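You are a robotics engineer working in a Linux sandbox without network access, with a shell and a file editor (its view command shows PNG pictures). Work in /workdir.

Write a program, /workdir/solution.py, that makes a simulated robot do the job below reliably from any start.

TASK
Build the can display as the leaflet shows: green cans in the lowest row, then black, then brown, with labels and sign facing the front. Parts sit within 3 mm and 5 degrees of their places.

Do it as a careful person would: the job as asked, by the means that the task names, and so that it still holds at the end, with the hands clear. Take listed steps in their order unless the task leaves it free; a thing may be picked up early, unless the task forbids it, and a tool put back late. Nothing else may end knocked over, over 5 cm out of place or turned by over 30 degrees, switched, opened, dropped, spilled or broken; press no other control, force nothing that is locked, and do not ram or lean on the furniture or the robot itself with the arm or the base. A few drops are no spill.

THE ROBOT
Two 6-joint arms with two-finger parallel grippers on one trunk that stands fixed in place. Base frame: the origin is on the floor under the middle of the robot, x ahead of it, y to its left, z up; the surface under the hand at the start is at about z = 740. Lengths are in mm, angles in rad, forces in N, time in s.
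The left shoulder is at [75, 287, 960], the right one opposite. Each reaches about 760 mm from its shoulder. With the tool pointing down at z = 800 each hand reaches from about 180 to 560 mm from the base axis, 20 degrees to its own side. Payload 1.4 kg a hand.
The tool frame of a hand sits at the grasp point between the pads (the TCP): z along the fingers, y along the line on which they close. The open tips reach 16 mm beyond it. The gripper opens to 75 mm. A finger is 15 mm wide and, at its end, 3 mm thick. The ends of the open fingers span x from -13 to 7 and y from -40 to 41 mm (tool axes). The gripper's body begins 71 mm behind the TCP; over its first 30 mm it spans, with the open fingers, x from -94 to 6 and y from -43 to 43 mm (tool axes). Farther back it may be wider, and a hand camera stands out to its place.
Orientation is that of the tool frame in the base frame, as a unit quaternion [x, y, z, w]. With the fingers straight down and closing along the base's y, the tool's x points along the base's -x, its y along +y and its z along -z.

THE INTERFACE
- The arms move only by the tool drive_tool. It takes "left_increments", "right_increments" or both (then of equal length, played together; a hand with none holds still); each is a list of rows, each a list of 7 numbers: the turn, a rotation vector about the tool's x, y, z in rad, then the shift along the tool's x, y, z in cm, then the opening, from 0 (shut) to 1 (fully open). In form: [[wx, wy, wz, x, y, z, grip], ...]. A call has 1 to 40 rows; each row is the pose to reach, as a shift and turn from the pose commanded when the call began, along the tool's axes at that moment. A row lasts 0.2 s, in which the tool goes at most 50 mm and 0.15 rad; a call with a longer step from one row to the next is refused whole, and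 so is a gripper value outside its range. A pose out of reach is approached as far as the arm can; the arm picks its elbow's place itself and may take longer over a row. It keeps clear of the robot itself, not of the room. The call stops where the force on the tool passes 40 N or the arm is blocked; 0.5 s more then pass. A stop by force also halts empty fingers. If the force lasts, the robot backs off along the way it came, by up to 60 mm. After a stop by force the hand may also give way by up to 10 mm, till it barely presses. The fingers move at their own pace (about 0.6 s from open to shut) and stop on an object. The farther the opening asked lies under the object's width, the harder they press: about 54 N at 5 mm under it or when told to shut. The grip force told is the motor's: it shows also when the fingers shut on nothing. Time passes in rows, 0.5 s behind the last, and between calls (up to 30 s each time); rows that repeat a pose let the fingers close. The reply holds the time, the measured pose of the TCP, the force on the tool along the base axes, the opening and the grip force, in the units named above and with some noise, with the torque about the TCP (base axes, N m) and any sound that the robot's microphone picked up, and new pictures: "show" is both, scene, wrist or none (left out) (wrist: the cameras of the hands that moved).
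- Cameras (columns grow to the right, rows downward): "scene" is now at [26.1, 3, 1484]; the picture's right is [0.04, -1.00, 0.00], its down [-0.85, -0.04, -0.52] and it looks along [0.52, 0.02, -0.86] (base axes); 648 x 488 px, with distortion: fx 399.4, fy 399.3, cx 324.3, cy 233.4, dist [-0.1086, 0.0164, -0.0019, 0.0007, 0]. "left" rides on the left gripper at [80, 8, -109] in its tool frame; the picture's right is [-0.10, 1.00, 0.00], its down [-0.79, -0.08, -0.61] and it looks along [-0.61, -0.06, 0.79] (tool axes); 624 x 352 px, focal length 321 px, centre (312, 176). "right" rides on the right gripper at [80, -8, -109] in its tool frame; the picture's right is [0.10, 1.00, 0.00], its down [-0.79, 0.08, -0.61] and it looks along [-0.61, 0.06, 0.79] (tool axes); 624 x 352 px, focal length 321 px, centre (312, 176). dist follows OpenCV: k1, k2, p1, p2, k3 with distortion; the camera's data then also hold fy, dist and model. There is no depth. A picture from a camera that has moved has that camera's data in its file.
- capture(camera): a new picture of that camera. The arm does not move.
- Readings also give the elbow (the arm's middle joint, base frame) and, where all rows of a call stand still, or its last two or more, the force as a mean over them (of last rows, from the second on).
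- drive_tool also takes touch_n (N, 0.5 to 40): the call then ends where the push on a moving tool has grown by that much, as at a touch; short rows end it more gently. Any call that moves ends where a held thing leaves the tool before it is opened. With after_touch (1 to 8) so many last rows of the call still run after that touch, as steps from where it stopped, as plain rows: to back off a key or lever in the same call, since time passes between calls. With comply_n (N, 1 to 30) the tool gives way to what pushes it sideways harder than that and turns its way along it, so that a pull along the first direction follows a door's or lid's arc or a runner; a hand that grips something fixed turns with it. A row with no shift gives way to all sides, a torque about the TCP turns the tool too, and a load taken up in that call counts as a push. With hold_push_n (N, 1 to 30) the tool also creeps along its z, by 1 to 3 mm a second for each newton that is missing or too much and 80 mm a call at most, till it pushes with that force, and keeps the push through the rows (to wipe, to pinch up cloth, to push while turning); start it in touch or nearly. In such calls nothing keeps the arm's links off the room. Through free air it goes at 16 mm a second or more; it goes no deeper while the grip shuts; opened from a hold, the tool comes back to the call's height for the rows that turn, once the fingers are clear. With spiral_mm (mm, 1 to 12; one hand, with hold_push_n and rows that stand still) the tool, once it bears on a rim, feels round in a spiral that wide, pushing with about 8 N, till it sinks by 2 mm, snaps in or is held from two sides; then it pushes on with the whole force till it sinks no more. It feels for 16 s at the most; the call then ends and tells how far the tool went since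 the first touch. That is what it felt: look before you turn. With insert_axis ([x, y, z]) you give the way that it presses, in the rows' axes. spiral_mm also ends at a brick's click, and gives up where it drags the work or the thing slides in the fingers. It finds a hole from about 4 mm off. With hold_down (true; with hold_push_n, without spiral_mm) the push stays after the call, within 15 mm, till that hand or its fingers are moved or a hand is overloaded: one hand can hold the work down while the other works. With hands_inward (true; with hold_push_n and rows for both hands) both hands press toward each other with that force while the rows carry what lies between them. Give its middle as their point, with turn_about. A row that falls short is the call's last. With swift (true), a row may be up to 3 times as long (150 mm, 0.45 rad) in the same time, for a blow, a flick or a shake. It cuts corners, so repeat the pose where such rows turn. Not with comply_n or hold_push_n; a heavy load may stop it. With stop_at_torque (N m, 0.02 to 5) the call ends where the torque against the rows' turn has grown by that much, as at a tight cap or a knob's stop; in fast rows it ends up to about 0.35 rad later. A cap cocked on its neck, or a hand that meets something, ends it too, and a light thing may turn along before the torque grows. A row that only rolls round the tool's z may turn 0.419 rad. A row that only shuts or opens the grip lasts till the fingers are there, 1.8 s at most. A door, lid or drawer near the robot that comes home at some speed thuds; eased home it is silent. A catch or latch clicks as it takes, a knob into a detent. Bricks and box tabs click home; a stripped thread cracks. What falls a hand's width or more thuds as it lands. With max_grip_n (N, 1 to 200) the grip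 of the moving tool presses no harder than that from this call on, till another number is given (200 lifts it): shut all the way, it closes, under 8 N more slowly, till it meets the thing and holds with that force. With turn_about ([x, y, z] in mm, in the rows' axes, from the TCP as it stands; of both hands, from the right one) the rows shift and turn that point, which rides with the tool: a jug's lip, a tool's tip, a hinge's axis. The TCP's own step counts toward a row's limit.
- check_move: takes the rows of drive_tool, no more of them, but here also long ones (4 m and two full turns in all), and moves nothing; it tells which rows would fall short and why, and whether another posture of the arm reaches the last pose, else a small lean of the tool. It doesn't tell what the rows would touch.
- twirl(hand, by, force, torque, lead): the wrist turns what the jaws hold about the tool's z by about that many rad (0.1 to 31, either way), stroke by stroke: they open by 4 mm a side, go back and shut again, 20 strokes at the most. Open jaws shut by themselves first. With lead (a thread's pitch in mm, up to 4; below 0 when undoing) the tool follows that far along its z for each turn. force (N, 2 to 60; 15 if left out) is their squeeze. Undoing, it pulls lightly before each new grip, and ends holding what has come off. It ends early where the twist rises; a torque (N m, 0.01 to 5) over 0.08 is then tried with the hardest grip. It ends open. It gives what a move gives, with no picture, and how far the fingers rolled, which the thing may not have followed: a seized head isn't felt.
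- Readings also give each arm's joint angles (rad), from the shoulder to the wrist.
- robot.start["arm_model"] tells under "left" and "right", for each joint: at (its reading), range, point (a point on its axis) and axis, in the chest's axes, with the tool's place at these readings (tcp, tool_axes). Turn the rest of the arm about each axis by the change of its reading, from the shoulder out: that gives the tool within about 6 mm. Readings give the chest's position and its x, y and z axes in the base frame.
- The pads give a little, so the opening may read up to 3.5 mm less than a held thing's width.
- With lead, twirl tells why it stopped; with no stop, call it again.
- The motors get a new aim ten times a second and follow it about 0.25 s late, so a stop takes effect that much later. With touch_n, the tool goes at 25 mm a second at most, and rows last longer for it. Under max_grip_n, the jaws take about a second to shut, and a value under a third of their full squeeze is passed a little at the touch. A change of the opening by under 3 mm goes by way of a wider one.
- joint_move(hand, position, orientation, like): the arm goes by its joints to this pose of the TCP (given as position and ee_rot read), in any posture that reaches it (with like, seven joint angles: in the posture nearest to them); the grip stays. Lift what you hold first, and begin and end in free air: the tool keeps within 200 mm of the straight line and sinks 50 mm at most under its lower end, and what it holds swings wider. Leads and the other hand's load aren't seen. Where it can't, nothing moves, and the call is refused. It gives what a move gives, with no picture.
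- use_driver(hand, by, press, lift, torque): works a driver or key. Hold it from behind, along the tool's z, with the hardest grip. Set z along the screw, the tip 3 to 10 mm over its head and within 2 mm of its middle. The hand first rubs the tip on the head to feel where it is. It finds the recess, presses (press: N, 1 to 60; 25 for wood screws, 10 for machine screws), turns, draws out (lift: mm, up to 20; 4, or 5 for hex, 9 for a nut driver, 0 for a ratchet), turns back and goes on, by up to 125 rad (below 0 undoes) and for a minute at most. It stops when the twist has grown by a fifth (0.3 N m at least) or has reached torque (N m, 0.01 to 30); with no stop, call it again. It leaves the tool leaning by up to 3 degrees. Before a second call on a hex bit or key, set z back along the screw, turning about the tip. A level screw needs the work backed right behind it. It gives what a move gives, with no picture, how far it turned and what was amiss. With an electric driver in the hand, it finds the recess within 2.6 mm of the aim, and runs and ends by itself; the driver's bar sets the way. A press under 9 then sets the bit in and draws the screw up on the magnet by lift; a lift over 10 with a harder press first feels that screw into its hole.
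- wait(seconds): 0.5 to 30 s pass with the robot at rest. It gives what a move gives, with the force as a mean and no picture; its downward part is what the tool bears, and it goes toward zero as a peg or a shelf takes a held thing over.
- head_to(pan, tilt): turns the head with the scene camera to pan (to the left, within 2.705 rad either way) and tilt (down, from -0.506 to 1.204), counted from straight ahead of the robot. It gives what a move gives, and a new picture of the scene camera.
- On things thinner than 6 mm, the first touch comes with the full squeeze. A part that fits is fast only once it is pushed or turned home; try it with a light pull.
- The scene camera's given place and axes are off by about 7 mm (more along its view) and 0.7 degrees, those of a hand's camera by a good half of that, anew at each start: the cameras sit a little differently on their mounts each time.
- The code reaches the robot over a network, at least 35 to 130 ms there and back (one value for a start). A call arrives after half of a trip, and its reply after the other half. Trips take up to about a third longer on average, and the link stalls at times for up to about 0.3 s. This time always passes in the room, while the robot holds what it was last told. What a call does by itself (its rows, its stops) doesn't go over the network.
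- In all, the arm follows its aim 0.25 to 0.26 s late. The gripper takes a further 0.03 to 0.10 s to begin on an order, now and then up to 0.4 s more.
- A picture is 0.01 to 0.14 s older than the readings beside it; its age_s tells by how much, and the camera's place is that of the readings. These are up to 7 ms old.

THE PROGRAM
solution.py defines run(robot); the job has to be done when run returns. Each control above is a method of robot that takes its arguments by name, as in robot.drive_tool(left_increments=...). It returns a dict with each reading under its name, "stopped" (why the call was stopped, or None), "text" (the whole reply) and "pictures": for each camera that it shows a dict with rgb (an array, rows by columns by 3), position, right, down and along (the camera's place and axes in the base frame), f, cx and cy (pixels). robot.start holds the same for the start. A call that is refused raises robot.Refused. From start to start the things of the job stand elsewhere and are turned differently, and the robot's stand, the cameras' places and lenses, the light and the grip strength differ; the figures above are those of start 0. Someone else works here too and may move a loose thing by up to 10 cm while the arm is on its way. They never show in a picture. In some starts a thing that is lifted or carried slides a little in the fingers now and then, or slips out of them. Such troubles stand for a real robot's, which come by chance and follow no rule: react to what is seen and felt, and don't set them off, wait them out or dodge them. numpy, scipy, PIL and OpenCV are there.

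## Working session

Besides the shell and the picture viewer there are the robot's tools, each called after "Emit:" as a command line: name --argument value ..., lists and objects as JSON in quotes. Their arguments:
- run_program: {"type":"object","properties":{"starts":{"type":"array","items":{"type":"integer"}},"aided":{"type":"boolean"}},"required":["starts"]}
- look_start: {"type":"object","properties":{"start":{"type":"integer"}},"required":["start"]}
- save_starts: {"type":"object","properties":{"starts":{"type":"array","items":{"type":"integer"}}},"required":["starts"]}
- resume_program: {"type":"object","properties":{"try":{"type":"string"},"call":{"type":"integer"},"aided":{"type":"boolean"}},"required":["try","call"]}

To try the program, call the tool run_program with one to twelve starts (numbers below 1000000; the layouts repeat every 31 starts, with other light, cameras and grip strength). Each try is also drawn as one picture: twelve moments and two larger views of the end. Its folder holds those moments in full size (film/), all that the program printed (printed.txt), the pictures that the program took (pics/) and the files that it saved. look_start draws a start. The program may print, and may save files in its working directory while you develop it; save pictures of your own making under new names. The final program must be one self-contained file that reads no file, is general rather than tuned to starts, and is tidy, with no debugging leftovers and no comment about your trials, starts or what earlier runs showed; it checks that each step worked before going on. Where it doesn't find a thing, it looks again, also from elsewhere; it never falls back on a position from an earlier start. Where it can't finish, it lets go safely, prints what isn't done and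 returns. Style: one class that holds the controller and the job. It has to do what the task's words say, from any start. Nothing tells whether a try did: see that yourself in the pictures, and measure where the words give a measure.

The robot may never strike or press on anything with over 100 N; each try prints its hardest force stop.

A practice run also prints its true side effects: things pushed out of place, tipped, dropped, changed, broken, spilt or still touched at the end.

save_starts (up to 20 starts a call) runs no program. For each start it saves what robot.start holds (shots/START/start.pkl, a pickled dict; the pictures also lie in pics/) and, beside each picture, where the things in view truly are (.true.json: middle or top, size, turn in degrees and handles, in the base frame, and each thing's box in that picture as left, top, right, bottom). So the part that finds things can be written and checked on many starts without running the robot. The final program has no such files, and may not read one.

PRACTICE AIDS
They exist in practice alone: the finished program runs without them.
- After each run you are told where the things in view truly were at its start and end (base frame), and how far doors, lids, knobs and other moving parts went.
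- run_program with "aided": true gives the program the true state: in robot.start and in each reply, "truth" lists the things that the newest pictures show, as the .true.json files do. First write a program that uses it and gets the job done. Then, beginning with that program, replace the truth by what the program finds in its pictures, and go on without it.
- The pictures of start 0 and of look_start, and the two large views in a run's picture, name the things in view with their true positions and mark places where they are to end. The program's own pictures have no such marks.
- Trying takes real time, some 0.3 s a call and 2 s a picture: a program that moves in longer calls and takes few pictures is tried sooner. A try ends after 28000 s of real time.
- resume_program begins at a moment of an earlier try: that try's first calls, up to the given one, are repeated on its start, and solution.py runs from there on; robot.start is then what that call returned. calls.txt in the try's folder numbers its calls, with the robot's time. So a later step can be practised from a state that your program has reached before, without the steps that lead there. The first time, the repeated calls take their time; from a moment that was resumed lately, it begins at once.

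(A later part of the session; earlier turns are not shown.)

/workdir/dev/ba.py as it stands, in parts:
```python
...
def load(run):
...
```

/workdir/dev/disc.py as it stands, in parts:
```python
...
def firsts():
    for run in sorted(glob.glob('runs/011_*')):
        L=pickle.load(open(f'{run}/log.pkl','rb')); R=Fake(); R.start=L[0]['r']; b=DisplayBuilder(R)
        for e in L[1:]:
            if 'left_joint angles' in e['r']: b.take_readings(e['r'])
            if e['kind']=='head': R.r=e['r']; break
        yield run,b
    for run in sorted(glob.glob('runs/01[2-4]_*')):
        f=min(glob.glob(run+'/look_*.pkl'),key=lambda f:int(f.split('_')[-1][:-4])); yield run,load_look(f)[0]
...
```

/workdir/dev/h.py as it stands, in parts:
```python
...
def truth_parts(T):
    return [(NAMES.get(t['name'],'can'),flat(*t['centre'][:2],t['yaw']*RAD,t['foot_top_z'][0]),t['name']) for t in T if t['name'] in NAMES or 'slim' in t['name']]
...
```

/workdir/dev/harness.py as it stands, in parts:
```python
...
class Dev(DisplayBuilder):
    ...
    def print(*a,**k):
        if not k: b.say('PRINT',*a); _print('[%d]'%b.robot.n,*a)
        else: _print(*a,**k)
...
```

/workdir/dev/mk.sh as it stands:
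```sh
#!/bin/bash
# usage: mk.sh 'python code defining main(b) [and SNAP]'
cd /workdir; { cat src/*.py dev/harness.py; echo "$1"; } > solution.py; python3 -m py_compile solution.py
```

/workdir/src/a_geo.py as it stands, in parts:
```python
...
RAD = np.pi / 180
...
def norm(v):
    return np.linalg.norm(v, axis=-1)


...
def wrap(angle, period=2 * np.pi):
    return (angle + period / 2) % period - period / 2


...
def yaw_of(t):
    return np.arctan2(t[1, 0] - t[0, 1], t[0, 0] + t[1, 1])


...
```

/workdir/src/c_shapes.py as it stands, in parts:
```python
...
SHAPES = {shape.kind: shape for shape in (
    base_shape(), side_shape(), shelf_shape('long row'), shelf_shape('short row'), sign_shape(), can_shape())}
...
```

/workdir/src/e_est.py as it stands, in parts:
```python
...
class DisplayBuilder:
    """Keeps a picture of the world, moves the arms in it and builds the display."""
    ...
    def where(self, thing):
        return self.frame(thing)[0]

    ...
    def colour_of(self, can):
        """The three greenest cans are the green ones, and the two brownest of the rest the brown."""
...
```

```bash
cd /workdir && sed -i "s#runs/01\[2-4\]_#runs/01[3-4]_#; s#glob.glob('runs/011_\*')#glob.glob('runs/011_*' if len(sys.argv)<2 else 'none')#" dev/disc.py && python3 dev/disc.py x && dev/mk.sh "def main(b): b.survey()"
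```

```text
013_start10 15 7.2s 0.92 0.86 0.81 0.76 0.77 0.72 0.76 0.78 0.85 0.74 0.74 0.84 0.75 0.68 0.54
    ba0(8,1,0) lo1(7,-0,0) lo2(7,0,1) sh3(7,1,0) si4(8,-0,-0) si5(8,-0,0) si6(8,-1,0) ca7(9,-0,0) ca8(9,-1,0) ca9(9,-0,0) ca10(9,-1,0) ca11(8,-0,0) ca12(10,-0,0) ca13(10,-0,0) ca14(8,0,0)
013_start11 15 7.5s 0.85 0.86 0.89 0.83 0.74 0.75 0.76 0.88 0.74 0.79 0.77 0.69 0.72 0.64 0.57
    ba0(2,2,0) lo1(-1,3,0) lo2(-0,1,1) sh3(-1,3,1) si4(3,3,0) si5(3,3,0) si6(4,2,0) ca7(5,1,0) ca8(4,0,0) ca9(5,2,0) ca10(5,1,0) ca11(3,2,0) ca12(5,2,0) ca13(4,4,0) ca14(3,3,0)
013_start13 14 7.1s 0.89 0.89 0.92 0.77 0.75 0.69 0.70 0.92 0.75 0.74 0.74 0.76 0.80 0.66
    ba0(-0,-6,-1) lo1(1,-6,-1) lo2(1,-5,-1) sh3(1,-7,0) si4(-1,-9,-1) si5(-2,-8,-1) si6(-2,-8,-1) ca7(-3,-9,0) ca8(-2,-8,0) ca9(-1,-8,0) ca10(-2,-9,0) ca11(-1,-10,0) ca12(-1,-11,0) ca13(-0,-9,0)
013_start14 15 6.1s 0.86 0.78 0.67 0.78 0.75 0.76 0.87 0.81 0.78 0.77 0.78 0.70 0.74 0.71 0.59
    ba0(-4,-1,0) lo1(-2,-1,-0) lo2(-2,-1,0) sh3(-2,-3,-0) si4(-4,-2,-0) si5(-4,-2,-0) si6(-5,-2,-0) ca7(-5,-2,0) ca8(-4,-3,0) ca9(-4,-2,0) ca10(-5,-1,0) ca11(-4,-3,0) ca12(-3,-4,0) ca13(-3,-3,0) ca14(-3,-2,0)
```

Emit:
run_program --starts '[13,15,16,18,20,22,23,25,26,27,29,30]' --aided true

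```text
start 13: the program ran to its end; ended at 61 s after 30 calls; force stops 0; side effects: none; picture: runs/014_start13/film.png
truly, at the start (base frame, mm): display base middle [412.0, -15.0, 752.0], turned 93.0 degrees; stepped side middle [437.0, -190.0, 835.0], turned 2.0 degrees; stepped side middle [438.0, -235.0, 835.0], turned 2.0 degrees; three-well shelf middle [291.0, 273.0, 746.0], turned -88.0 degrees; slim sweet corn tuna can middle [266.0, -351.0, 768.0], turned -128.0 degrees; slim sweet corn tuna can middle [388.0, -437.0, 768.0], turned -65.0 degrees; slim sweet corn tuna can middle [618.0, -291.0, 768.0], turned -24.0 degrees; three-well shelf middle [426.0, 291.0, 746.0], turned 98.0 degrees; slim hot pepper tuna can middle [266.0, -469.0, 768.0], turned -52.0 degrees; slim hot pepper tuna can middle [524.0, -353.0, 768.0], turned -65.0 degrees; slim hot pepper tuna can middle [669.0, -383.0, 768.0], turned -99.0 degrees; two-well shelf middle [524.0, 299.0, 746.0], turned -90.0 degrees; slim sweet pepper tuna can middle [410.0, -353.0, 768.0], turned -50.0 degrees; slim sweet pepper tuna can middle [496.0, -455.0, 768.0], turned -106.0 degrees; header sign middle [439.0, -280.0, 778.0], turned -178.0 degrees; panel rest middle [438.0, -235.0, 750.0], turned -88.0 degrees
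truly, at the end (base frame, mm): display base middle [412.0, -15.0, 752.0], turned 93.0 degrees; stepped side middle [437.0, -190.0, 835.0], turned 2.0 degrees; stepped side middle [438.0, -235.0, 835.0], turned 2.0 degrees; three-well shelf middle [291.0, 273.0, 746.0], turned -88.0 degrees; slim sweet corn tuna can middle [266.0, -351.0, 768.0], turned -128.0 degrees; slim sweet corn tuna can middle [388.0, -437.0, 768.0], turned -65.0 degrees; slim sweet corn tuna can middle [618.0, -291.0, 768.0], turned -24.0 degrees; three-well shelf middle [426.0, 291.0, 746.0], turned 98.0 degrees; slim hot pepper tuna can middle [266.0, -469.0, 768.0], turned -52.0 degrees; slim hot pepper tuna can middle [524.0, -353.0, 768.0], turned -65.0 degrees; slim hot pepper tuna can middle [669.0, -383.0, 768.0], turned -99.0 degrees; two-well shelf middle [524.0, 299.0, 746.0], turned -90.0 degrees; slim sweet pepper tuna can middle [410.0, -353.0, 768.0], turned -50.0 degrees; slim sweet pepper tuna can middle [496.0, -455.0, 768.0], turned -106.0 degrees; header sign middle [439.0, -280.0, 778.0], turned -178.0 degrees; can display leaflet middle [707.0, -17.0, 873.0], turned -99.0 degrees
calls 30 t 60.5 placed 0

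start 15: the program ran to its end; ended at 53 s after 26 calls; force stops 0; side effects: none; picture: runs/014_start15/film.png
truly, at the start (base frame, mm): display base middle [426.0, 42.0, 752.0], turned -87.0 degrees; stepped side middle [470.0, -140.0, 835.0], turned -2.0 degrees; stepped side middle [468.0, -185.0, 835.0], turned -2.0 degrees; three-well shelf middle [352.0, 355.0, 746.0], turned -77.0 degrees; slim sweet corn tuna can middle [355.0, -305.0, 768.0], turned -125.0 degrees; slim sweet corn tuna can middle [438.0, -387.0, 768.0], turned -65.0 degrees; slim sweet corn tuna can middle [610.0, -307.0, 768.0], turned -75.0 degrees; three-well shelf middle [487.0, 343.0, 746.0], turned -89.0 degrees; slim hot pepper tuna can middle [337.0, -422.0, 768.0], turned -45.0 degrees; slim hot pepper tuna can middle [521.0, -305.0, 768.0], turned -45.0 degrees; slim hot pepper tuna can middle [736.0, -340.0, 768.0], turned -8.0 degrees; two-well shelf middle [634.0, 321.0, 746.0], turned -87.0 degrees; slim sweet pepper tuna can middle [438.0, -305.0, 768.0], turned -45.0 degrees; slim sweet pepper tuna can middle [542.0, -423.0, 768.0], turned -144.0 degrees; header sign middle [467.0, -230.0, 778.0], turned 178.0 degrees; tuna fillet tin middle [340.0, -530.0, 753.0], turned -87.0 degrees
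truly, at the end (base frame, mm): display base middle [426.0, 42.0, 752.0], turned -87.0 degrees; stepped side middle [470.0, -140.0, 835.0], turned -2.0 degrees; stepped side middle [468.0, -185.0, 835.0], turned -2.0 degrees; three-well shelf middle [352.0, 355.0, 746.0], turned -77.0 degrees; slim sweet corn tuna can middle [355.0, -305.0, 768.0], turned -125.0 degrees; slim sweet corn tuna can middle [438.0, -387.0, 768.0], turned -65.0 degrees; slim sweet corn tuna can middle [610.0, -307.0, 768.0], turned -75.0 degrees; three-well shelf middle [487.0, 343.0, 746.0], turned -89.0 degrees; slim hot pepper tuna can middle [337.0, -422.0, 768.0], turned -45.0 degrees; slim hot pepper tuna can middle [521.0, -305.0, 768.0], turned -45.0 degrees; slim hot pepper tuna can middle [736.0, -340.0, 768.0], turned -8.0 degrees; two-well shelf middle [634.0, 321.0, 746.0], turned -87.0 degrees; slim sweet pepper tuna can middle [438.0, -305.0, 768.0], turned -45.0 degrees; slim sweet pepper tuna can middle [542.0, -423.0, 768.0], turned -144.0 degrees; header sign middle [467.0, -230.0, 778.0], turned 178.0 degrees; tuna fillet tin middle [340.0, -530.0, 753.0], turned -87.0 degrees
calls 26 t 53.0 placed 0

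start 16: the program ran to its end; ended at 52 s after 26 calls; force stops 0; side effects: none; picture: runs/014_start16/film.png
truly, at the start (base frame, mm): display base middle [473.0, -17.0, 752.0], turned 176.0 degrees; stepped side middle [497.0, -185.0, 835.0], turned 5.0 degrees; stepped side middle [500.0, -230.0, 835.0], turned 5.0 degrees; three-well shelf middle [323.0, 276.0, 746.0], turned -82.0 degrees; slim sweet corn tuna can middle [330.0, -339.0, 768.0], turned -119.0 degrees; slim sweet corn tuna can middle [438.0, -437.0, 768.0], turned -65.0 degrees; slim sweet corn tuna can middle [669.0, -344.0, 768.0], turned -29.0 degrees; three-well shelf middle [450.0, 316.0, 746.0], turned -94.0 degrees; slim hot pepper tuna can middle [334.0, -435.0, 768.0], turned -74.0 degrees; slim hot pepper tuna can middle [540.0, -350.0, 768.0], turned -48.0 degrees; slim hot pepper tuna can middle [619.0, -449.0, 768.0], turned -92.0 degrees; two-well shelf middle [589.0, 312.0, 746.0], turned -80.0 degrees; slim sweet pepper tuna can middle [443.0, -350.0, 768.0], turned -36.0 degrees; slim sweet pepper tuna can middle [544.0, -450.0, 768.0], turned -100.0 degrees; header sign middle [504.0, -275.0, 778.0], turned -175.0 degrees; tuna fillet tin middle [340.0, -580.0, 753.0], turned -87.0 degrees
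truly, at the end (base frame, mm): display base middle [473.0, -17.0, 752.0], turned 176.0 degrees; stepped side middle [497.0, -185.0, 835.0], turned 5.0 degrees; stepped side middle [500.0, -230.0, 835.0], turned 5.0 degrees; three-well shelf middle [323.0, 276.0, 746.0], turned -82.0 degrees; slim sweet corn tuna can middle [330.0, -339.0, 768.0], turned -119.0 degrees; slim sweet corn tuna can middle [438.0, -437.0, 768.0], turned -65.0 degrees; slim sweet corn tuna can middle [669.0, -344.0, 768.0], turned -29.0 degrees; three-well shelf middle [450.0, 316.0, 746.0], turned -94.0 degrees; slim hot pepper tuna can middle [334.0, -435.0, 768.0], turned -74.0 degrees; slim hot pepper tuna can middle [540.0, -350.0, 768.0], turned -48.0 degrees; slim hot pepper tuna can middle [619.0, -449.0, 768.0], turned -92.0 degrees; two-well shelf middle [589.0, 312.0, 746.0], turned -80.0 degrees; slim sweet pepper tuna can middle [443.0, -350.0, 768.0], turned -36.0 degrees; slim sweet pepper tuna can middle [544.0, -450.0, 768.0], turned -100.0 degrees; header sign middle [504.0, -275.0, 778.0], turned -175.0 degrees; can display leaflet middle [785.0, -28.0, 873.0], turned -86.0 degrees
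calls 26 t 52.3 placed 0

start 18: the program ran to its end; ended at 58 s after 26 calls; force stops 0; side effects: none; picture: runs/014_start18/film.png
truly, at the start (base frame, mm): display base middle [320.0, 77.0, 752.0], turned 179.0 degrees; stepped side middle [317.0, -86.0, 835.0], turned 3.0 degrees; stepped side middle [319.0, -131.0, 835.0], turned 3.0 degrees; three-well shelf middle [247.0, 347.0, 746.0], turned -69.0 degrees; slim sweet corn tuna can middle [244.0, -247.0, 768.0], turned -119.0 degrees; slim sweet corn tuna can middle [338.0, -337.0, 768.0], turned -65.0 degrees; slim sweet corn tuna can middle [626.0, -241.0, 768.0], turned -20.0 degrees; three-well shelf middle [401.0, 356.0, 746.0], turned -83.0 degrees; slim hot pepper tuna can middle [224.0, -364.0, 768.0], turned -39.0 degrees; slim hot pepper tuna can middle [502.0, -157.0, 768.0], turned -10.0 degrees; slim hot pepper tuna can middle [537.0, -284.0, 768.0], turned -118.0 degrees; two-well shelf middle [543.0, 333.0, 746.0], turned 103.0 degrees; slim sweet pepper tuna can middle [343.0, -249.0, 768.0], turned -33.0 degrees; slim sweet pepper tuna can middle [425.0, -271.0, 768.0], turned -102.0 degrees; header sign middle [321.0, -176.0, 778.0], turned -177.0 degrees; panel rest middle [319.0, -131.0, 750.0], turned -87.0 degrees
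truly, at the end (base frame, mm): display base middle [320.0, 77.0, 752.0], turned 179.0 degrees; stepped side middle [317.0, -86.0, 835.0], turned 3.0 degrees; stepped side middle [319.0, -131.0, 835.0], turned 3.0 degrees; three-well shelf middle [247.0, 347.0, 746.0], turned -69.0 degrees; slim sweet corn tuna can middle [244.0, -247.0, 768.0], turned -119.0 degrees; slim sweet corn tuna can middle [338.0, -337.0, 768.0], turned -65.0 degrees; slim sweet corn tuna can middle [626.0, -241.0, 768.0], turned -20.0 degrees; three-well shelf middle [401.0, 356.0, 746.0], turned -83.0 degrees; slim hot pepper tuna can middle [224.0, -364.0, 768.0], turned -39.0 degrees; slim hot pepper tuna can middle [502.0, -157.0, 768.0], turned -10.0 degrees; slim hot pepper tuna can middle [537.0, -284.0, 768.0], turned -118.0 degrees; two-well shelf middle [543.0, 333.0, 746.0], turned 103.0 degrees; slim sweet pepper tuna can middle [343.0, -249.0, 768.0], turned -33.0 degrees; slim sweet pepper tuna can middle [425.0, -271.0, 768.0], turned -102.0 degrees; header sign middle [321.0, -176.0, 778.0], turned -177.0 degrees; tuna fillet tin middle [240.0, -480.0, 753.0], turned -87.0 degrees
calls 26 t 57.5 placed 0

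start 20: the program ran to its end; ended at 57 s after 26 calls; force stops 0; side effects: none; picture: runs/014_start20/film.png
truly, at the start (base frame, mm): display base middle [439.0, -1.0, 752.0], turned 175.0 degrees; stepped side middle [414.0, -184.0, 835.0], turned 6.0 degrees; stepped side middle [419.0, -229.0, 835.0], turned 6.0 degrees; three-well shelf middle [307.0, 278.0, 746.0], turned 103.0 degrees; slim sweet corn tuna can middle [305.0, -355.0, 768.0], turned -125.0 degrees; slim sweet corn tuna can middle [388.0, -437.0, 768.0], turned -65.0 degrees; slim sweet corn tuna can middle [573.0, -347.0, 768.0], turned -47.0 degrees; three-well shelf middle [432.0, 286.0, 746.0], turned -94.0 degrees; slim hot pepper tuna can middle [289.0, -449.0, 768.0], turned -88.0 degrees; slim hot pepper tuna can middle [471.0, -355.0, 768.0], turned -45.0 degrees; slim hot pepper tuna can middle [617.0, -463.0, 768.0], turned -96.0 degrees; two-well shelf middle [568.0, 317.0, 746.0], turned 67.0 degrees; slim sweet pepper tuna can middle [388.0, -355.0, 768.0], turned -45.0 degrees; slim sweet pepper tuna can middle [532.0, -467.0, 768.0], turned -117.0 degrees; header sign middle [423.0, -274.0, 778.0], turned -174.0 degrees; tuna fillet tin middle [290.0, -580.0, 753.0], turned -87.0 degrees
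truly, at the end (base frame, mm): display base middle [439.0, -1.0, 752.0], turned 175.0 degrees; stepped side middle [414.0, -184.0, 835.0], turned 6.0 degrees; stepped side middle [419.0, -229.0, 835.0], turned 6.0 degrees; three-well shelf middle [307.0, 278.0, 746.0], turned 103.0 degrees; slim sweet corn tuna can middle [305.0, -355.0, 768.0], turned -125.0 degrees; slim sweet corn tuna can middle [388.0, -437.0, 768.0], turned -65.0 degrees; slim sweet corn tuna can middle [573.0, -347.0, 768.0], turned -47.0 degrees; three-well shelf middle [432.0, 286.0, 746.0], turned -94.0 degrees; slim hot pepper tuna can middle [289.0, -449.0, 768.0], turned -88.0 degrees; slim hot pepper tuna can middle [471.0, -355.0, 768.0], turned -45.0 degrees; slim hot pepper tuna can middle [617.0, -463.0, 768.0], turned -96.0 degrees; slim sweet pepper tuna can middle [388.0, -355.0, 768.0], turned -45.0 degrees; slim sweet pepper tuna can middle [532.0, -467.0, 768.0], turned -117.0 degrees; header sign middle [423.0, -274.0, 778.0], turned -174.0 degrees; can display leaflet middle [734.0, -41.0, 873.0], turned -91.0 degrees; tuna fillet tin middle [290.0, -580.0, 753.0], turned -87.0 degrees
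calls 26 t 56.6 placed 0

start 22: the program ran to its end; ended at 59 s after 26 calls; force stops 0; side effects: none; picture: runs/014_start22/film.png
truly, at the start (base frame, mm): display base middle [475.0, -10.0, 752.0], turned 8.0 degrees; stepped side middle [468.0, -189.0, 835.0], turned 4.0 degrees; stepped side middle [470.0, -234.0, 835.0], turned 4.0 degrees; three-well shelf middle [362.0, 307.0, 746.0], turned -92.0 degrees; slim sweet corn tuna can middle [325.0, -341.0, 768.0], turned -114.0 degrees; slim sweet corn tuna can middle [438.0, -437.0, 768.0], turned -65.0 degrees; slim sweet corn tuna can middle [619.0, -348.0, 768.0], turned -46.0 degrees; three-well shelf middle [464.0, 314.0, 746.0], turned -92.0 degrees; slim hot pepper tuna can middle [311.0, -437.0, 768.0], turned -60.0 degrees; slim hot pepper tuna can middle [521.0, -355.0, 768.0], turned -45.0 degrees; slim hot pepper tuna can middle [716.0, -381.0, 768.0], turned -147.0 degrees; two-well shelf middle [693.0, 273.0, 746.0], turned -84.0 degrees; slim sweet pepper tuna can middle [433.0, -353.0, 768.0], turned -42.0 degrees; slim sweet pepper tuna can middle [556.0, -432.0, 768.0], turned -87.0 degrees; header sign middle [473.0, -279.0, 778.0], turned -176.0 degrees; panel rest middle [470.0, -234.0, 750.0], turned -86.0 degrees
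truly, at the end (base frame, mm): display base middle [475.0, -10.0, 752.0], turned 8.0 degrees; stepped side middle [468.0, -189.0, 835.0], turned 4.0 degrees; stepped side middle [470.0, -234.0, 835.0], turned 4.0 degrees; three-well shelf middle [362.0, 307.0, 746.0], turned -92.0 degrees; slim sweet corn tuna can middle [325.0, -341.0, 768.0], turned -114.0 degrees; slim sweet corn tuna can middle [438.0, -437.0, 768.0], turned -65.0 degrees; slim sweet corn tuna can middle [619.0, -348.0, 768.0], turned -46.0 degrees; three-well shelf middle [464.0, 314.0, 746.0], turned -92.0 degrees; slim hot pepper tuna can middle [311.0, -437.0, 768.0], turned -60.0 degrees; slim hot pepper tuna can middle [521.0, -355.0, 768.0], turned -45.0 degrees; slim hot pepper tuna can middle [716.0, -381.0, 768.0], turned -147.0 degrees; two-well shelf middle [693.0, 273.0, 746.0], turned -84.0 degrees; slim sweet pepper tuna can middle [433.0, -353.0, 768.0], turned -42.0 degrees; slim sweet pepper tuna can middle [556.0, -432.0, 768.0], turned -87.0 degrees; header sign middle [473.0, -279.0, 778.0], turned -176.0 degrees; tuna fillet tin middle [340.0, -580.0, 753.0], turned -87.0 degrees
calls 26 t 59.0 placed 0

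start 23: the program ran to its end; ended at 55 s after 26 calls; force stops 0; side effects: none; picture: runs/014_start23/film.png
truly, at the start (base frame, mm): display base middle [452.0, -20.0, 752.0], turned -88.0 degrees; stepped side middle [491.0, -194.0, 835.0], turned -1.0 degrees; stepped side middle [491.0, -239.0, 835.0], turned -1.0 degrees; three-well shelf middle [363.0, 286.0, 746.0], turned 111.0 degrees; slim sweet corn tuna can middle [353.0, -353.0, 768.0], turned -149.0 degrees; slim sweet corn tuna can middle [438.0, -437.0, 768.0], turned -65.0 degrees; slim sweet corn tuna can middle [655.0, -354.0, 768.0], turned -78.0 degrees; three-well shelf middle [521.0, 279.0, 746.0], turned -89.0 degrees; slim hot pepper tuna can middle [323.0, -462.0, 768.0], turned -76.0 degrees; slim hot pepper tuna can middle [521.0, -355.0, 768.0], turned -45.0 degrees; slim hot pepper tuna can middle [602.0, -456.0, 768.0], turned -108.0 degrees; two-well shelf middle [632.0, 275.0, 746.0], turned 102.0 degrees; slim sweet pepper tuna can middle [438.0, -355.0, 768.0], turned -45.0 degrees; slim sweet pepper tuna can middle [521.0, -437.0, 768.0], turned -125.0 degrees; header sign middle [490.0, -284.0, 778.0], turned 179.0 degrees; tuna fillet tin middle [340.0, -580.0, 753.0], turned -87.0 degrees
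truly, at the end (base frame, mm): display base middle [452.0, -20.0, 752.0], turned -88.0 degrees; stepped side middle [491.0, -194.0, 835.0], turned -1.0 degrees; stepped side middle [491.0, -239.0, 835.0], turned -1.0 degrees; three-well shelf middle [363.0, 286.0, 746.0], turned 111.0 degrees; slim sweet corn tuna can middle [353.0, -353.0, 768.0], turned -149.0 degrees; slim sweet corn tuna can middle [438.0, -437.0, 768.0], turned -65.0 degrees; slim sweet corn tuna can middle [655.0, -354.0, 768.0], turned -78.0 degrees; three-well shelf middle [521.0, 279.0, 746.0], turned -89.0 degrees; slim hot pepper tuna can middle [323.0, -462.0, 768.0], turned -76.0 degrees; slim hot pepper tuna can middle [521.0, -355.0, 768.0], turned -45.0 degrees; slim hot pepper tuna can middle [602.0, -456.0, 768.0], turned -108.0 degrees; two-well shelf middle [632.0, 275.0, 746.0], turned 102.0 degrees; slim sweet pepper tuna can middle [438.0, -355.0, 768.0], turned -45.0 degrees; slim sweet pepper tuna can middle [521.0, -437.0, 768.0], turned -125.0 degrees; header sign middle [490.0, -284.0, 778.0], turned 179.0 degrees; panel rest middle [491.0, -239.0, 750.0], turned -91.0 degrees
calls 26 t 55.3 placed 0

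start 25: the program ran to its end; ended at 57 s after 26 calls; force stops 0; side effects: none; picture: runs/014_start25/film.png
truly, at the start (base frame, mm): display base middle [427.0, 6.0, 752.0], turned -5.0 degrees; stepped side middle [490.0, -192.0, 835.0], turned 2.0 degrees; stepped side middle [492.0, -237.0, 835.0], turned 2.0 degrees; three-well shelf middle [343.0, 295.0, 746.0], turned -75.0 degrees; slim sweet corn tuna can middle [349.0, -353.0, 768.0], turned -122.0 degrees; slim sweet corn tuna can middle [438.0, -437.0, 768.0], turned -65.0 degrees; slim sweet corn tuna can middle [725.0, -273.0, 768.0], turned -10.0 degrees; three-well shelf middle [465.0, 306.0, 746.0], turned -86.0 degrees; slim hot pepper tuna can middle [352.0, -434.0, 768.0], turned -79.0 degrees; slim hot pepper tuna can middle [523.0, -353.0, 768.0], turned -43.0 degrees; slim hot pepper tuna can middle [628.0, -474.0, 768.0], turned -95.0 degrees; two-well shelf middle [559.0, 294.0, 746.0], turned -89.0 degrees; slim sweet pepper tuna can middle [439.0, -354.0, 768.0], turned -74.0 degrees; slim sweet pepper tuna can middle [608.0, -355.0, 768.0], turned -118.0 degrees; header sign middle [494.0, -282.0, 778.0], turned -178.0 degrees; tuna fillet tin middle [340.0, -580.0, 753.0], turned -87.0 degrees
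truly, at the end (base frame, mm): display base middle [427.0, 6.0, 752.0], turned -5.0 degrees; stepped side middle [490.0, -192.0, 835.0], turned 2.0 degrees; stepped side middle [492.0, -237.0, 835.0], turned 2.0 degrees; three-well shelf middle [343.0, 295.0, 746.0], turned -75.0 degrees; slim sweet corn tuna can middle [349.0, -353.0, 768.0], turned -122.0 degrees; slim sweet corn tuna can middle [438.0, -437.0, 768.0], turned -65.0 degrees; slim sweet corn tuna can middle [725.0, -273.0, 768.0], turned -10.0 degrees; three-well shelf middle [465.0, 306.0, 746.0], turned -86.0 degrees; slim hot pepper tuna can middle [352.0, -434.0, 768.0], turned -79.0 degrees; slim hot pepper tuna can middle [523.0, -353.0, 768.0], turned -43.0 degrees; slim hot pepper tuna can middle [628.0, -474.0, 768.0], turned -95.0 degrees; two-well shelf middle [559.0, 294.0, 746.0], turned -89.0 degrees; slim sweet pepper tuna can middle [439.0, -354.0, 768.0], turned -74.0 degrees; slim sweet pepper tuna can middle [608.0, -355.0, 768.0], turned -118.0 degrees; header sign middle [494.0, -282.0, 778.0], turned -178.0 degrees; tuna fillet tin middle [340.0, -580.0, 753.0], turned -87.0 degrees
calls 26 t 57.3 placed 0

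start 26: the program ran to its end; ended at 54 s after 26 calls; force stops 0; side effects: none; picture: runs/014_start26/film.png
truly, at the start (base frame, mm): display base middle [491.0, -9.0, 752.0], turned -98.0 degrees; stepped side middle [485.0, -190.0, 835.0], turned 0.0 degrees; stepped side middle [485.0, -235.0, 835.0], turned 0.0 degrees; three-well shelf middle [307.0, 256.0, 746.0], turned 89.0 degrees; slim sweet corn tuna can middle [339.0, -354.0, 768.0], turned -128.0 degrees; slim sweet corn tuna can middle [438.0, -437.0, 768.0], turned -65.0 degrees; slim sweet corn tuna can middle [633.0, -337.0, 768.0], turned -43.0 degrees; three-well shelf middle [459.0, 292.0, 746.0], turned -97.0 degrees; slim hot pepper tuna can middle [357.0, -455.0, 768.0], turned -78.0 degrees; slim hot pepper tuna can middle [540.0, -353.0, 768.0], turned -48.0 degrees; slim hot pepper tuna can middle [689.0, -448.0, 768.0], turned -145.0 degrees; two-well shelf middle [569.0, 293.0, 746.0], turned -93.0 degrees; slim sweet pepper tuna can middle [434.0, -350.0, 768.0], turned -42.0 degrees; slim sweet pepper tuna can middle [604.0, -463.0, 768.0], turned -105.0 degrees; header sign middle [485.0, -280.0, 778.0], turned -180.0 degrees; tuna fillet tin middle [340.0, -580.0, 753.0], turned -87.0 degrees
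truly, at the end (base frame, mm): display base middle [491.0, -9.0, 752.0], turned -98.0 degrees; stepped side middle [485.0, -190.0, 835.0], turned 0.0 degrees; stepped side middle [485.0, -235.0, 835.0], turned 0.0 degrees; three-well shelf middle [307.0, 256.0, 746.0], turned 89.0 degrees; slim sweet corn tuna can middle [339.0, -354.0, 768.0], turned -128.0 degrees; slim sweet corn tuna can middle [438.0, -437.0, 768.0], turned -65.0 degrees; slim sweet corn tuna can middle [633.0, -337.0, 768.0], turned -43.0 degrees; three-well shelf middle [459.0, 292.0, 746.0], turned -97.0 degrees; slim hot pepper tuna can middle [357.0, -455.0, 768.0], turned -78.0 degrees; slim hot pepper tuna can middle [540.0, -353.0, 768.0], turned -48.0 degrees; slim hot pepper tuna can middle [689.0, -448.0, 768.0], turned -145.0 degrees; two-well shelf middle [569.0, 293.0, 746.0], turned -93.0 degrees; slim sweet pepper tuna can middle [434.0, -350.0, 768.0], turned -42.0 degrees; slim sweet pepper tuna can middle [604.0, -463.0, 768.0], turned -105.0 degrees; header sign middle [485.0, -280.0, 778.0], turned -180.0 degrees; can display leaflet middle [767.0, 24.0, 873.0], turned -95.0 degrees
calls 26 t 54.2 placed 0

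start 27: the program ran to its end; ended at 62 s after 28 calls; force stops 0; side effects: none; picture: runs/014_start27/film.png
truly, at the start (base frame, mm): display base middle [362.0, 86.0, 752.0], turned 90.0 degrees; stepped side middle [428.0, -94.0, 835.0], turned -2.0 degrees; stepped side middle [426.0, -139.0, 835.0], turned -2.0 degrees; three-well shelf middle [313.0, 389.0, 746.0], turned -104.0 degrees; slim sweet corn tuna can middle [305.0, -255.0, 768.0], turned -125.0 degrees; slim sweet corn tuna can middle [388.0, -337.0, 768.0], turned -65.0 degrees; slim sweet corn tuna can middle [659.0, -195.0, 768.0], turned -46.0 degrees; three-well shelf middle [430.0, 384.0, 746.0], turned -90.0 degrees; slim hot pepper tuna can middle [259.0, -358.0, 768.0], turned -67.0 degrees; slim hot pepper tuna can middle [471.0, -255.0, 768.0], turned -45.0 degrees; slim hot pepper tuna can middle [650.0, -294.0, 768.0], turned -161.0 degrees; two-well shelf middle [582.0, 373.0, 746.0], turned -110.0 degrees; slim sweet pepper tuna can middle [388.0, -255.0, 768.0], turned -45.0 degrees; slim sweet pepper tuna can middle [471.0, -336.0, 768.0], turned -108.0 degrees; header sign middle [425.0, -184.0, 778.0], turned 178.0 degrees; panel rest middle [426.0, -139.0, 750.0], turned -92.0 degrees
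truly, at the end (base frame, mm): display base middle [362.0, 86.0, 752.0], turned 90.0 degrees; stepped side middle [428.0, -94.0, 835.0], turned -2.0 degrees; stepped side middle [426.0, -139.0, 835.0], turned -2.0 degrees; three-well shelf middle [313.0, 389.0, 746.0], turned -104.0 degrees; slim sweet corn tuna can middle [305.0, -255.0, 768.0], turned -125.0 degrees; slim sweet corn tuna can middle [388.0, -337.0, 768.0], turned -65.0 degrees; slim sweet corn tuna can middle [659.0, -195.0, 768.0], turned -46.0 degrees; three-well shelf middle [430.0, 384.0, 746.0], turned -90.0 degrees; slim hot pepper tuna can middle [259.0, -358.0, 768.0], turned -67.0 degrees; slim hot pepper tuna can middle [471.0, -255.0, 768.0], turned -45.0 degrees; slim hot pepper tuna can middle [650.0, -294.0, 768.0], turned -161.0 degrees; two-well shelf middle [582.0, 373.0, 746.0], turned -110.0 degrees; slim sweet pepper tuna can middle [388.0, -255.0, 768.0], turned -45.0 degrees; slim sweet pepper tuna can middle [471.0, -336.0, 768.0], turned -108.0 degrees; header sign middle [425.0, -184.0, 778.0], turned 178.0 degrees; can display leaflet middle [782.0, 75.0, 873.0], turned -93.0 degrees
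calls 28 t 62.1 placed 0

start 29: the program ran to its end; ended at 53 s after 26 calls; force stops 0; side effects: none; picture: runs/014_start29/film.png
truly, at the start (base frame, mm): display base middle [472.0, 88.0, 752.0], turned -95.0 degrees; stepped side middle [454.0, -93.0, 835.0], turned -1.0 degrees; stepped side middle [453.0, -138.0, 835.0], turned -1.0 degrees; three-well shelf middle [311.0, 390.0, 746.0], turned -75.0 degrees; slim sweet corn tuna can middle [263.0, -243.0, 768.0], turned -1.0 degrees; slim sweet corn tuna can middle [388.0, -337.0, 768.0], turned -65.0 degrees; slim sweet corn tuna can middle [554.0, -255.0, 768.0], turned -45.0 degrees; three-well shelf middle [435.0, 413.0, 746.0], turned -86.0 degrees; slim hot pepper tuna can middle [285.0, -359.0, 768.0], turned -70.0 degrees; slim hot pepper tuna can middle [471.0, -255.0, 768.0], turned -45.0 degrees; slim hot pepper tuna can middle [651.0, -292.0, 768.0], turned -123.0 degrees; two-well shelf middle [620.0, 398.0, 746.0], turned -107.0 degrees; slim sweet pepper tuna can middle [386.0, -254.0, 768.0], turned -67.0 degrees; slim sweet pepper tuna can middle [555.0, -360.0, 768.0], turned -110.0 degrees; header sign middle [452.0, -183.0, 778.0], turned 179.0 degrees; tuna fillet tin middle [290.0, -480.0, 753.0], turned -87.0 degrees
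truly, at the end (base frame, mm): display base middle [472.0, 88.0, 752.0], turned -95.0 degrees; stepped side middle [454.0, -93.0, 835.0], turned -1.0 degrees; stepped side middle [453.0, -138.0, 835.0], turned -1.0 degrees; three-well shelf middle [311.0, 390.0, 746.0], turned -75.0 degrees; slim sweet corn tuna can middle [263.0, -243.0, 768.0], turned -1.0 degrees; slim sweet corn tuna can middle [388.0, -337.0, 768.0], turned -65.0 degrees; slim sweet corn tuna can middle [554.0, -255.0, 768.0], turned -45.0 degrees; three-well shelf middle [435.0, 413.0, 746.0], turned -86.0 degrees; slim hot pepper tuna can middle [285.0, -359.0, 768.0], turned -70.0 degrees; slim hot pepper tuna can middle [471.0, -255.0, 768.0], turned -45.0 degrees; slim hot pepper tuna can middle [651.0, -292.0, 768.0], turned -123.0 degrees; two-well shelf middle [620.0, 398.0, 746.0], turned -107.0 degrees; slim sweet pepper tuna can middle [386.0, -254.0, 768.0], turned -67.0 degrees; slim sweet pepper tuna can middle [555.0, -360.0, 768.0], turned -110.0 degrees; header sign middle [452.0, -183.0, 778.0], turned 179.0 degrees; panel rest middle [453.0, -138.0, 750.0], turned -91.0 degrees
calls 26 t 53.2 placed 0

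start 30: the program ran to its end; ended at 59 s after 28 calls; force stops 0; side effects: none; picture: runs/014_start30/film.png
truly, at the start (base frame, mm): display base middle [493.0, 46.0, 752.0], turned -94.0 degrees; stepped side middle [490.0, -134.0, 835.0], turned 2.0 degrees; stepped side middle [492.0, -179.0, 835.0], turned 2.0 degrees; three-well shelf middle [314.0, 283.0, 746.0], turned 90.0 degrees; slim sweet corn tuna can middle [340.0, -295.0, 768.0], turned -108.0 degrees; slim sweet corn tuna can middle [438.0, -387.0, 768.0], turned -65.0 degrees; slim sweet corn tuna can middle [688.0, -233.0, 768.0], turned -63.0 degrees; three-well shelf middle [442.0, 346.0, 746.0], turned -93.0 degrees; slim hot pepper tuna can middle [328.0, -380.0, 768.0], turned -76.0 degrees; slim hot pepper tuna can middle [567.0, -293.0, 768.0], turned -73.0 degrees; slim hot pepper tuna can middle [736.0, -377.0, 768.0], turned -150.0 degrees; two-well shelf middle [639.0, 362.0, 746.0], turned 109.0 degrees; slim sweet pepper tuna can middle [312.0, -187.0, 768.0], turned -40.0 degrees; slim sweet pepper tuna can middle [558.0, -420.0, 768.0], turned -159.0 degrees; header sign middle [493.0, -224.0, 778.0], turned -178.0 degrees; panel rest middle [492.0, -179.0, 750.0], turned -88.0 degrees
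truly, at the end (base frame, mm): display base middle [493.0, 46.0, 752.0], turned -94.0 degrees; stepped side middle [490.0, -134.0, 835.0], turned 2.0 degrees; stepped side middle [492.0, -179.0, 835.0], turned 2.0 degrees; three-well shelf middle [314.0, 283.0, 746.0], turned 90.0 degrees; slim sweet corn tuna can middle [340.0, -295.0, 768.0], turned -108.0 degrees; slim sweet corn tuna can middle [438.0, -387.0, 768.0], turned -65.0 degrees; slim sweet corn tuna can middle [688.0, -233.0, 768.0], turned -63.0 degrees; three-well shelf middle [442.0, 346.0, 746.0], turned -93.0 degrees; slim hot pepper tuna can middle [328.0, -380.0, 768.0], turned -76.0 degrees; slim hot pepper tuna can middle [567.0, -293.0, 768.0], turned -73.0 degrees; slim hot pepper tuna can middle [736.0, -377.0, 768.0], turned -150.0 degrees; two-well shelf middle [639.0, 362.0, 746.0], turned 109.0 degrees; slim sweet pepper tuna can middle [312.0, -187.0, 768.0], turned -40.0 degrees; slim sweet pepper tuna can middle [558.0, -420.0, 768.0], turned -159.0 degrees; header sign middle [493.0, -224.0, 778.0], turned -178.0 degrees; tuna fillet tin middle [340.0, -530.0, 753.0], turned -87.0 degrees
calls 28 t 59.2 placed 0
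```

```bash
cd /workdir && cat > dev/sv.py <<'EOF'
exec(open('/workdir/dev/h.py').read())
ALL=pickle.load(open('dev/layouts.pkl','rb')); COL={'corn':'green','hot':'black','sweet pepper':'brown'}
def load_snap(f):
    b=DisplayBuilder.__new__(DisplayBuilder); vars(b).update(pickle.load(open(f,'rb')))
    for q in b.parts: q.shape=SHAPES[q.shape.kind]
    b.places_old=b.places
    return b
if __name__=='__main__':
  for run in sorted(sum((glob.glob('runs/%s_*'%a) for a in sys.argv[1:]),[])):
    fs=sorted(glob.glob(run+'/snap_*.pkl'),key=lambda f:int(f.split('_')[-1][:-4]))
    if not fs: continue
    b=load_snap(fs[0]); T=truth_parts(ALL[int(run.split('start')[1])%31]); o=[]
    for p in b.parts:
        w=b.where(p); k,t,n=min([e for e in T if e[0]==p.shape.kind],key=lambda e:norm(e[1][:3,3]-w[:3,3]))
        d=wrap(yaw_of(w)-yaw_of(t),np.pi if 'row' in k else 2*np.pi)/RAD
        s='%s(%.0f,%.0f,%.0f)'%(k[:2],*(w-t)[:2,3],d)
        if k in('base','sign','can'): s+='%.2f'%p.front
        if k=='can' and b.colour_of(p)!=[v for a,v in COL.items() if a in n][0]: s+='COLOUR!'
        if k in ('base','sign','can') or norm((w-t)[:2,3])>15: o.append(s)
    print(run[5:],len(b.parts),'room %.0f %.0f %d'%(b.room.front,b.room.left,len(b.room.solids)),*o)
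EOF
python3 dev/sv.py 012 013 014; grep -h '\*' runs/014*/log.txt | cut -c1-150 | head -50
```

```text
012_start1 15 room 203 462 4 ba(1,-3,0)0.21 si(3,-3,1)0.13 ca(5,-6,2)0.40 ca(4,-5,0)0.14 ca(6,-6,0)0.15 ca(6,-4,-0)0.13 ca(3,-4,2)0.55 ca(6,-5,0)0.09 ca(6,-4,-0)0.09 ca(2,-1,-3)0.11
012_start4 15 room 250 548 4 ba(-10,-12,0)0.14 si(-10,-13,-0) si(-9,-13,-0) si(-10,-13,-0)0.81 ca(-11,-13,-1)0.17 ca(-11,-13,-0)0.82 ca(-11,-13,-0)0.70 ca(-10,-12,0)0.84 ca(-9,-15,-1)0.71 ca(-11,-14,-0)0.51 ca(-9,-13,1)0.77 ca(-9,-15,-0)0.75
012_start6 15 room 206 515 4 ba(0,-1,0)0.23 si(1,-1,0)0.22 ca(3,-3,1)0.11 ca(3,-3,-0)0.13 ca(2,-2,1)0.05 ca(3,-1,2)0.14 ca(3,-1,-1)0.11 ca(4,-2,1)0.02 ca(2,-1,0)0.13 ca(2,-1,-3)0.12
012_start7 15 room 193 458 4 ba(-3,-3,-0)0.19 si(-4,-4,-0)0.64 ca(-6,-5,1)0.51 ca(-6,-5,2)0.51 ca(-4,-5,0)0.83 ca(-5,-5,2)0.38 ca(-4,-6,-0)0.90 ca(-4,-5,1)1.40 ca(-4,-6,-1)0.47 ca(-5,-5,-0)0.44
013_start10 15 room 216 512 4 ba(6,-0,0)0.64 si(6,-1,0)0.48 ca(8,-2,0)0.56 ca(7,-1,-0)0.14 ca(7,-1,0)0.06 ca(8,-1,0)0.74 ca(8,-1,0)0.28 ca(8,-1,0)0.68 ca(9,-1,0)0.61 ca(7,-0,0)1.01
013_start11 15 room 208 515 4 ba(3,4,0)0.26 si(6,5,0)0.48 ca(6,3,0)0.43 ca(5,3,1)0.51 ca(5,4,-0)0.28 ca(7,3,1)0.29 ca(4,4,1)0.74 ca(6,4,2)0.49 ca(6,5,1)0.80 ca(5,5,1)0.27
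013_start13 15 room 213 452 4 ba(6,-21,90)0.05 lo(15,-13,-0) lo(15,-13,-0) sh(15,-13,0) si(17,-17,-0) si(17,-16,-0) si(17,-17,-0)0.42 ca(16,-21,0)0.51 ca(17,-17,-0)0.70 ca(22,-18,1)0.58 ca(20,-21,1)0.95 ca(19,-18,-0)0.43 ca(18,-20,0)0.23 ca(20,-18,0)0.92 ca(18,-16,0)0.11
013_start14 15 room 300 558 4 ba(-5,-0,-0)1.45 si(-7,-0,-0)0.45 ca(-8,-1,-0)0.26 ca(-7,-1,1)1.06 ca(-6,-0,-1)1.13 ca(-7,-0,1)1.07 ca(-7,-2,2)0.96 ca(-6,-2,-1)1.05 ca(-6,-1,0)1.02 ca(-6,-1,-1)1.03
014_start13 15 room 208 455 4 ba(5,-10,-1)0.21 si(-2,-12,-1)0.38 ca(-7,-13,0)0.58 ca(-3,-11,-1)0.43 ca(-3,-15,-0)1.02 ca(-4,-13,0)0.42 ca(-2,-12,-0)0.51 ca(-2,-13,-1)1.08 ca(-1,-16,-0)0.69 ca(-1,-14,0)0.33
014_start15 15 room 256 512 4 ba(1,8,0)0.29 si(2,8,-0)0.33 ca(2,6,-0)0.81 ca(3,6,0)0.25 ca(2,7,1)0.23 ca(3,7,1)0.84 ca(4,7,0)0.74 ca(4,6,0)0.86 ca(3,7,1)0.96 ca(2,8,-1)1.00
014_start16 15 room 258 460 4 ba(3,-3,0)1.39 si(2,-2,-1)0.51 ca(2,-4,1)0.19 ca(2,-3,-0)0.31 ca(3,-4,0)0.10 ca(3,-4,-0)0.14 ca(4,-4,-0)0.52 ca(2,-3,1)0.75 ca(4,-5,0)0.68 ca(3,-4,0)1.01
014_start18 15 room 200 550 4 ba(5,-9,-1)1.10 si(2,-9,-1)0.73 ca(-1,-8,-1)0.44 ca(1,-7,-1)0.54 ca(-0,-9,-1)0.41 ca(0,-9,-0)0.70 ca(1,-9,-0)0.73 ca(1,-13,-1)0.52 ca(2,-11,0)0.79 ca(1,-11,-0)0.33
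014_start20 15 room 203 465 4 ba(-4,1,-0)1.38 si(-4,0,0)0.53 ca(-5,0,1)0.44 ca(-5,-1,1)0.35 ca(-4,0,-0)0.45 ca(-4,-0,1)0.37 ca(-5,0,1)0.06 ca(-4,-0,1)0.38 ca(-3,-1,0)0.33 ca(-3,-1,-2)0.25
014_start22 15 room 256 462 4 ba(1,2,0)1.10 si(4,2,-0)0.29 ca(4,1,0)0.41 ca(4,1,1)0.62 ca(5,1,0)0.30 ca(5,0,-1)0.10 ca(6,2,2)0.46 ca(6,1,-1)0.80 ca(6,2,1)0.65 ca(5,3,1)0.85
014_start23 15 room 253 460 4 ba(-1,2,0)0.69 si(-0,3,-0)0.28 ca(0,-1,1)0.34 ca(-0,1,-0)0.20 ca(1,1,-2)0.34 ca(1,-0,1)0.38 ca(2,1,-0)0.74 ca(3,-1,1)0.58 ca(2,1,-2)0.20 ca(3,-0,-0)0.63
014_start25 15 room 260 455 4 ba(3,-8,-0)2.42 si(-0,-8,-1)1.03 ca(-1,-7,1)0.46 ca(-1,-7,-1)0.54 ca(-2,-9,-1)0.18 ca(-0,-8,-2)0.99 ca(-1,-10,-1)0.68 ca(-1,-11,-0)0.61 ca(-1,-9,0)0.53 ca(0,-12,-1)0.63
014_start26 15 room 258 462 4 ba(2,0,0)1.08 si(3,0,0)0.19 ca(3,-1,1)0.55 ca(3,-1,1)0.44 ca(2,-0,-0)0.69 ca(3,-1,1)0.47 ca(4,-0,-0)0.90 ca(5,-2,0)0.42 ca(4,-1,1)0.84 ca(27,258,43)0.00
014_start27 15 room 206 560 4 ba(1,0,-0)0.34 si(1,-1,0)0.79 ca(1,-1,-0)0.32 ca(2,-1,-0)0.62 ca(2,-2,-2)0.37 ca(1,-1,-0)0.56 ca(1,-1,1)0.42 ca(1,-1,0)0.45 ca(1,-0,1)0.59 ca(1,-1,-0)0.46
014_start29 15 room 206 568 4 ba(-2,8,0)0.91 si(-8,8,-0)0.56 ca(0,6,1)0.28 ca(-1,6,0)0.72 ca(0,7,1)0.40 ca(-0,7,1)0.60 ca(2,8,1)0.60 ca(1,7,1)0.61 ca(1,8,-0)0.50 ca(1,7,-1)0.34
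014_start30 15 room 250 510 4 ba(-4,3,0)0.67 si(-2,3,1)0.34 ca(-2,1,-0)0.08 ca(-2,2,0)0.40 ca(-3,1,-0)0.98 ca(-1,2,-0)0.62 ca(-0,2,-1)0.33 ca(0,1,-5)0.60 ca(-1,3,-0)0.84 ca(-2,3,-0)0.70
[7 19s]   look right 3 seen; long2*0.35/1.00/4 side4*0.41/1.00/1 shor3*0.23/1.00/1 long1*0.41/1.00/10
[9 23s]   look right 5 seen; long1*0.43/1.00/1 long2*0.26/1.00/1
[13 29s]   look right 8 seen; can11*0.47/1.00/0
[19 38s]   look right 7 seen; can11*0.48/1.00/2
[28 58s]   look left 6 seen; can14*0.41/1.00/1 can9*0.47/1.00/1
[30 60s]   look left 5 seen; can14*0.47/1.00/2 can13*0.28/1.00/1
[11 26s]   look right 9 seen; can13*0.43/1.00/1
[13 29s]   look right 8 seen; can11*0.42/1.00/0
[15 33s]   look right 8 seen; can11*0.49/1.00/2
[17 36s]   look right 8 seen; can13*0.50/1.00/2
[15 32s]   look right 10 seen; base0*0.44/1.00/2
[11 28s]   look right 8 seen; can12*0.44/1.00/1 can13*0.46/1.00/0
[5 6s]   look scene 14 seen; can14*0.40/1.00/0
[13 28s]   look right 8 seen; can14*0.26/1.00/0
[15 31s]   look right 11 seen; can14*0.12/1.00/0
[17 34s]   look right 9 seen; sign6*0.49/1.00/1 can14*0.11/0.03/5
[24 51s]   look left 8 seen; can14*0.26/1.00/2
[26 54s]   look left 5 seen; can14*0.14/1.00/2
[28 62s]   look left 5 seen; sign6*0.37/1.00/1
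[13 29s]   look right 9 seen; sign6*0.76/0.04/1
[26 56s]   look left 8 seen; can9*0.47/1.00/2 can14*0.44/1.00/6
```

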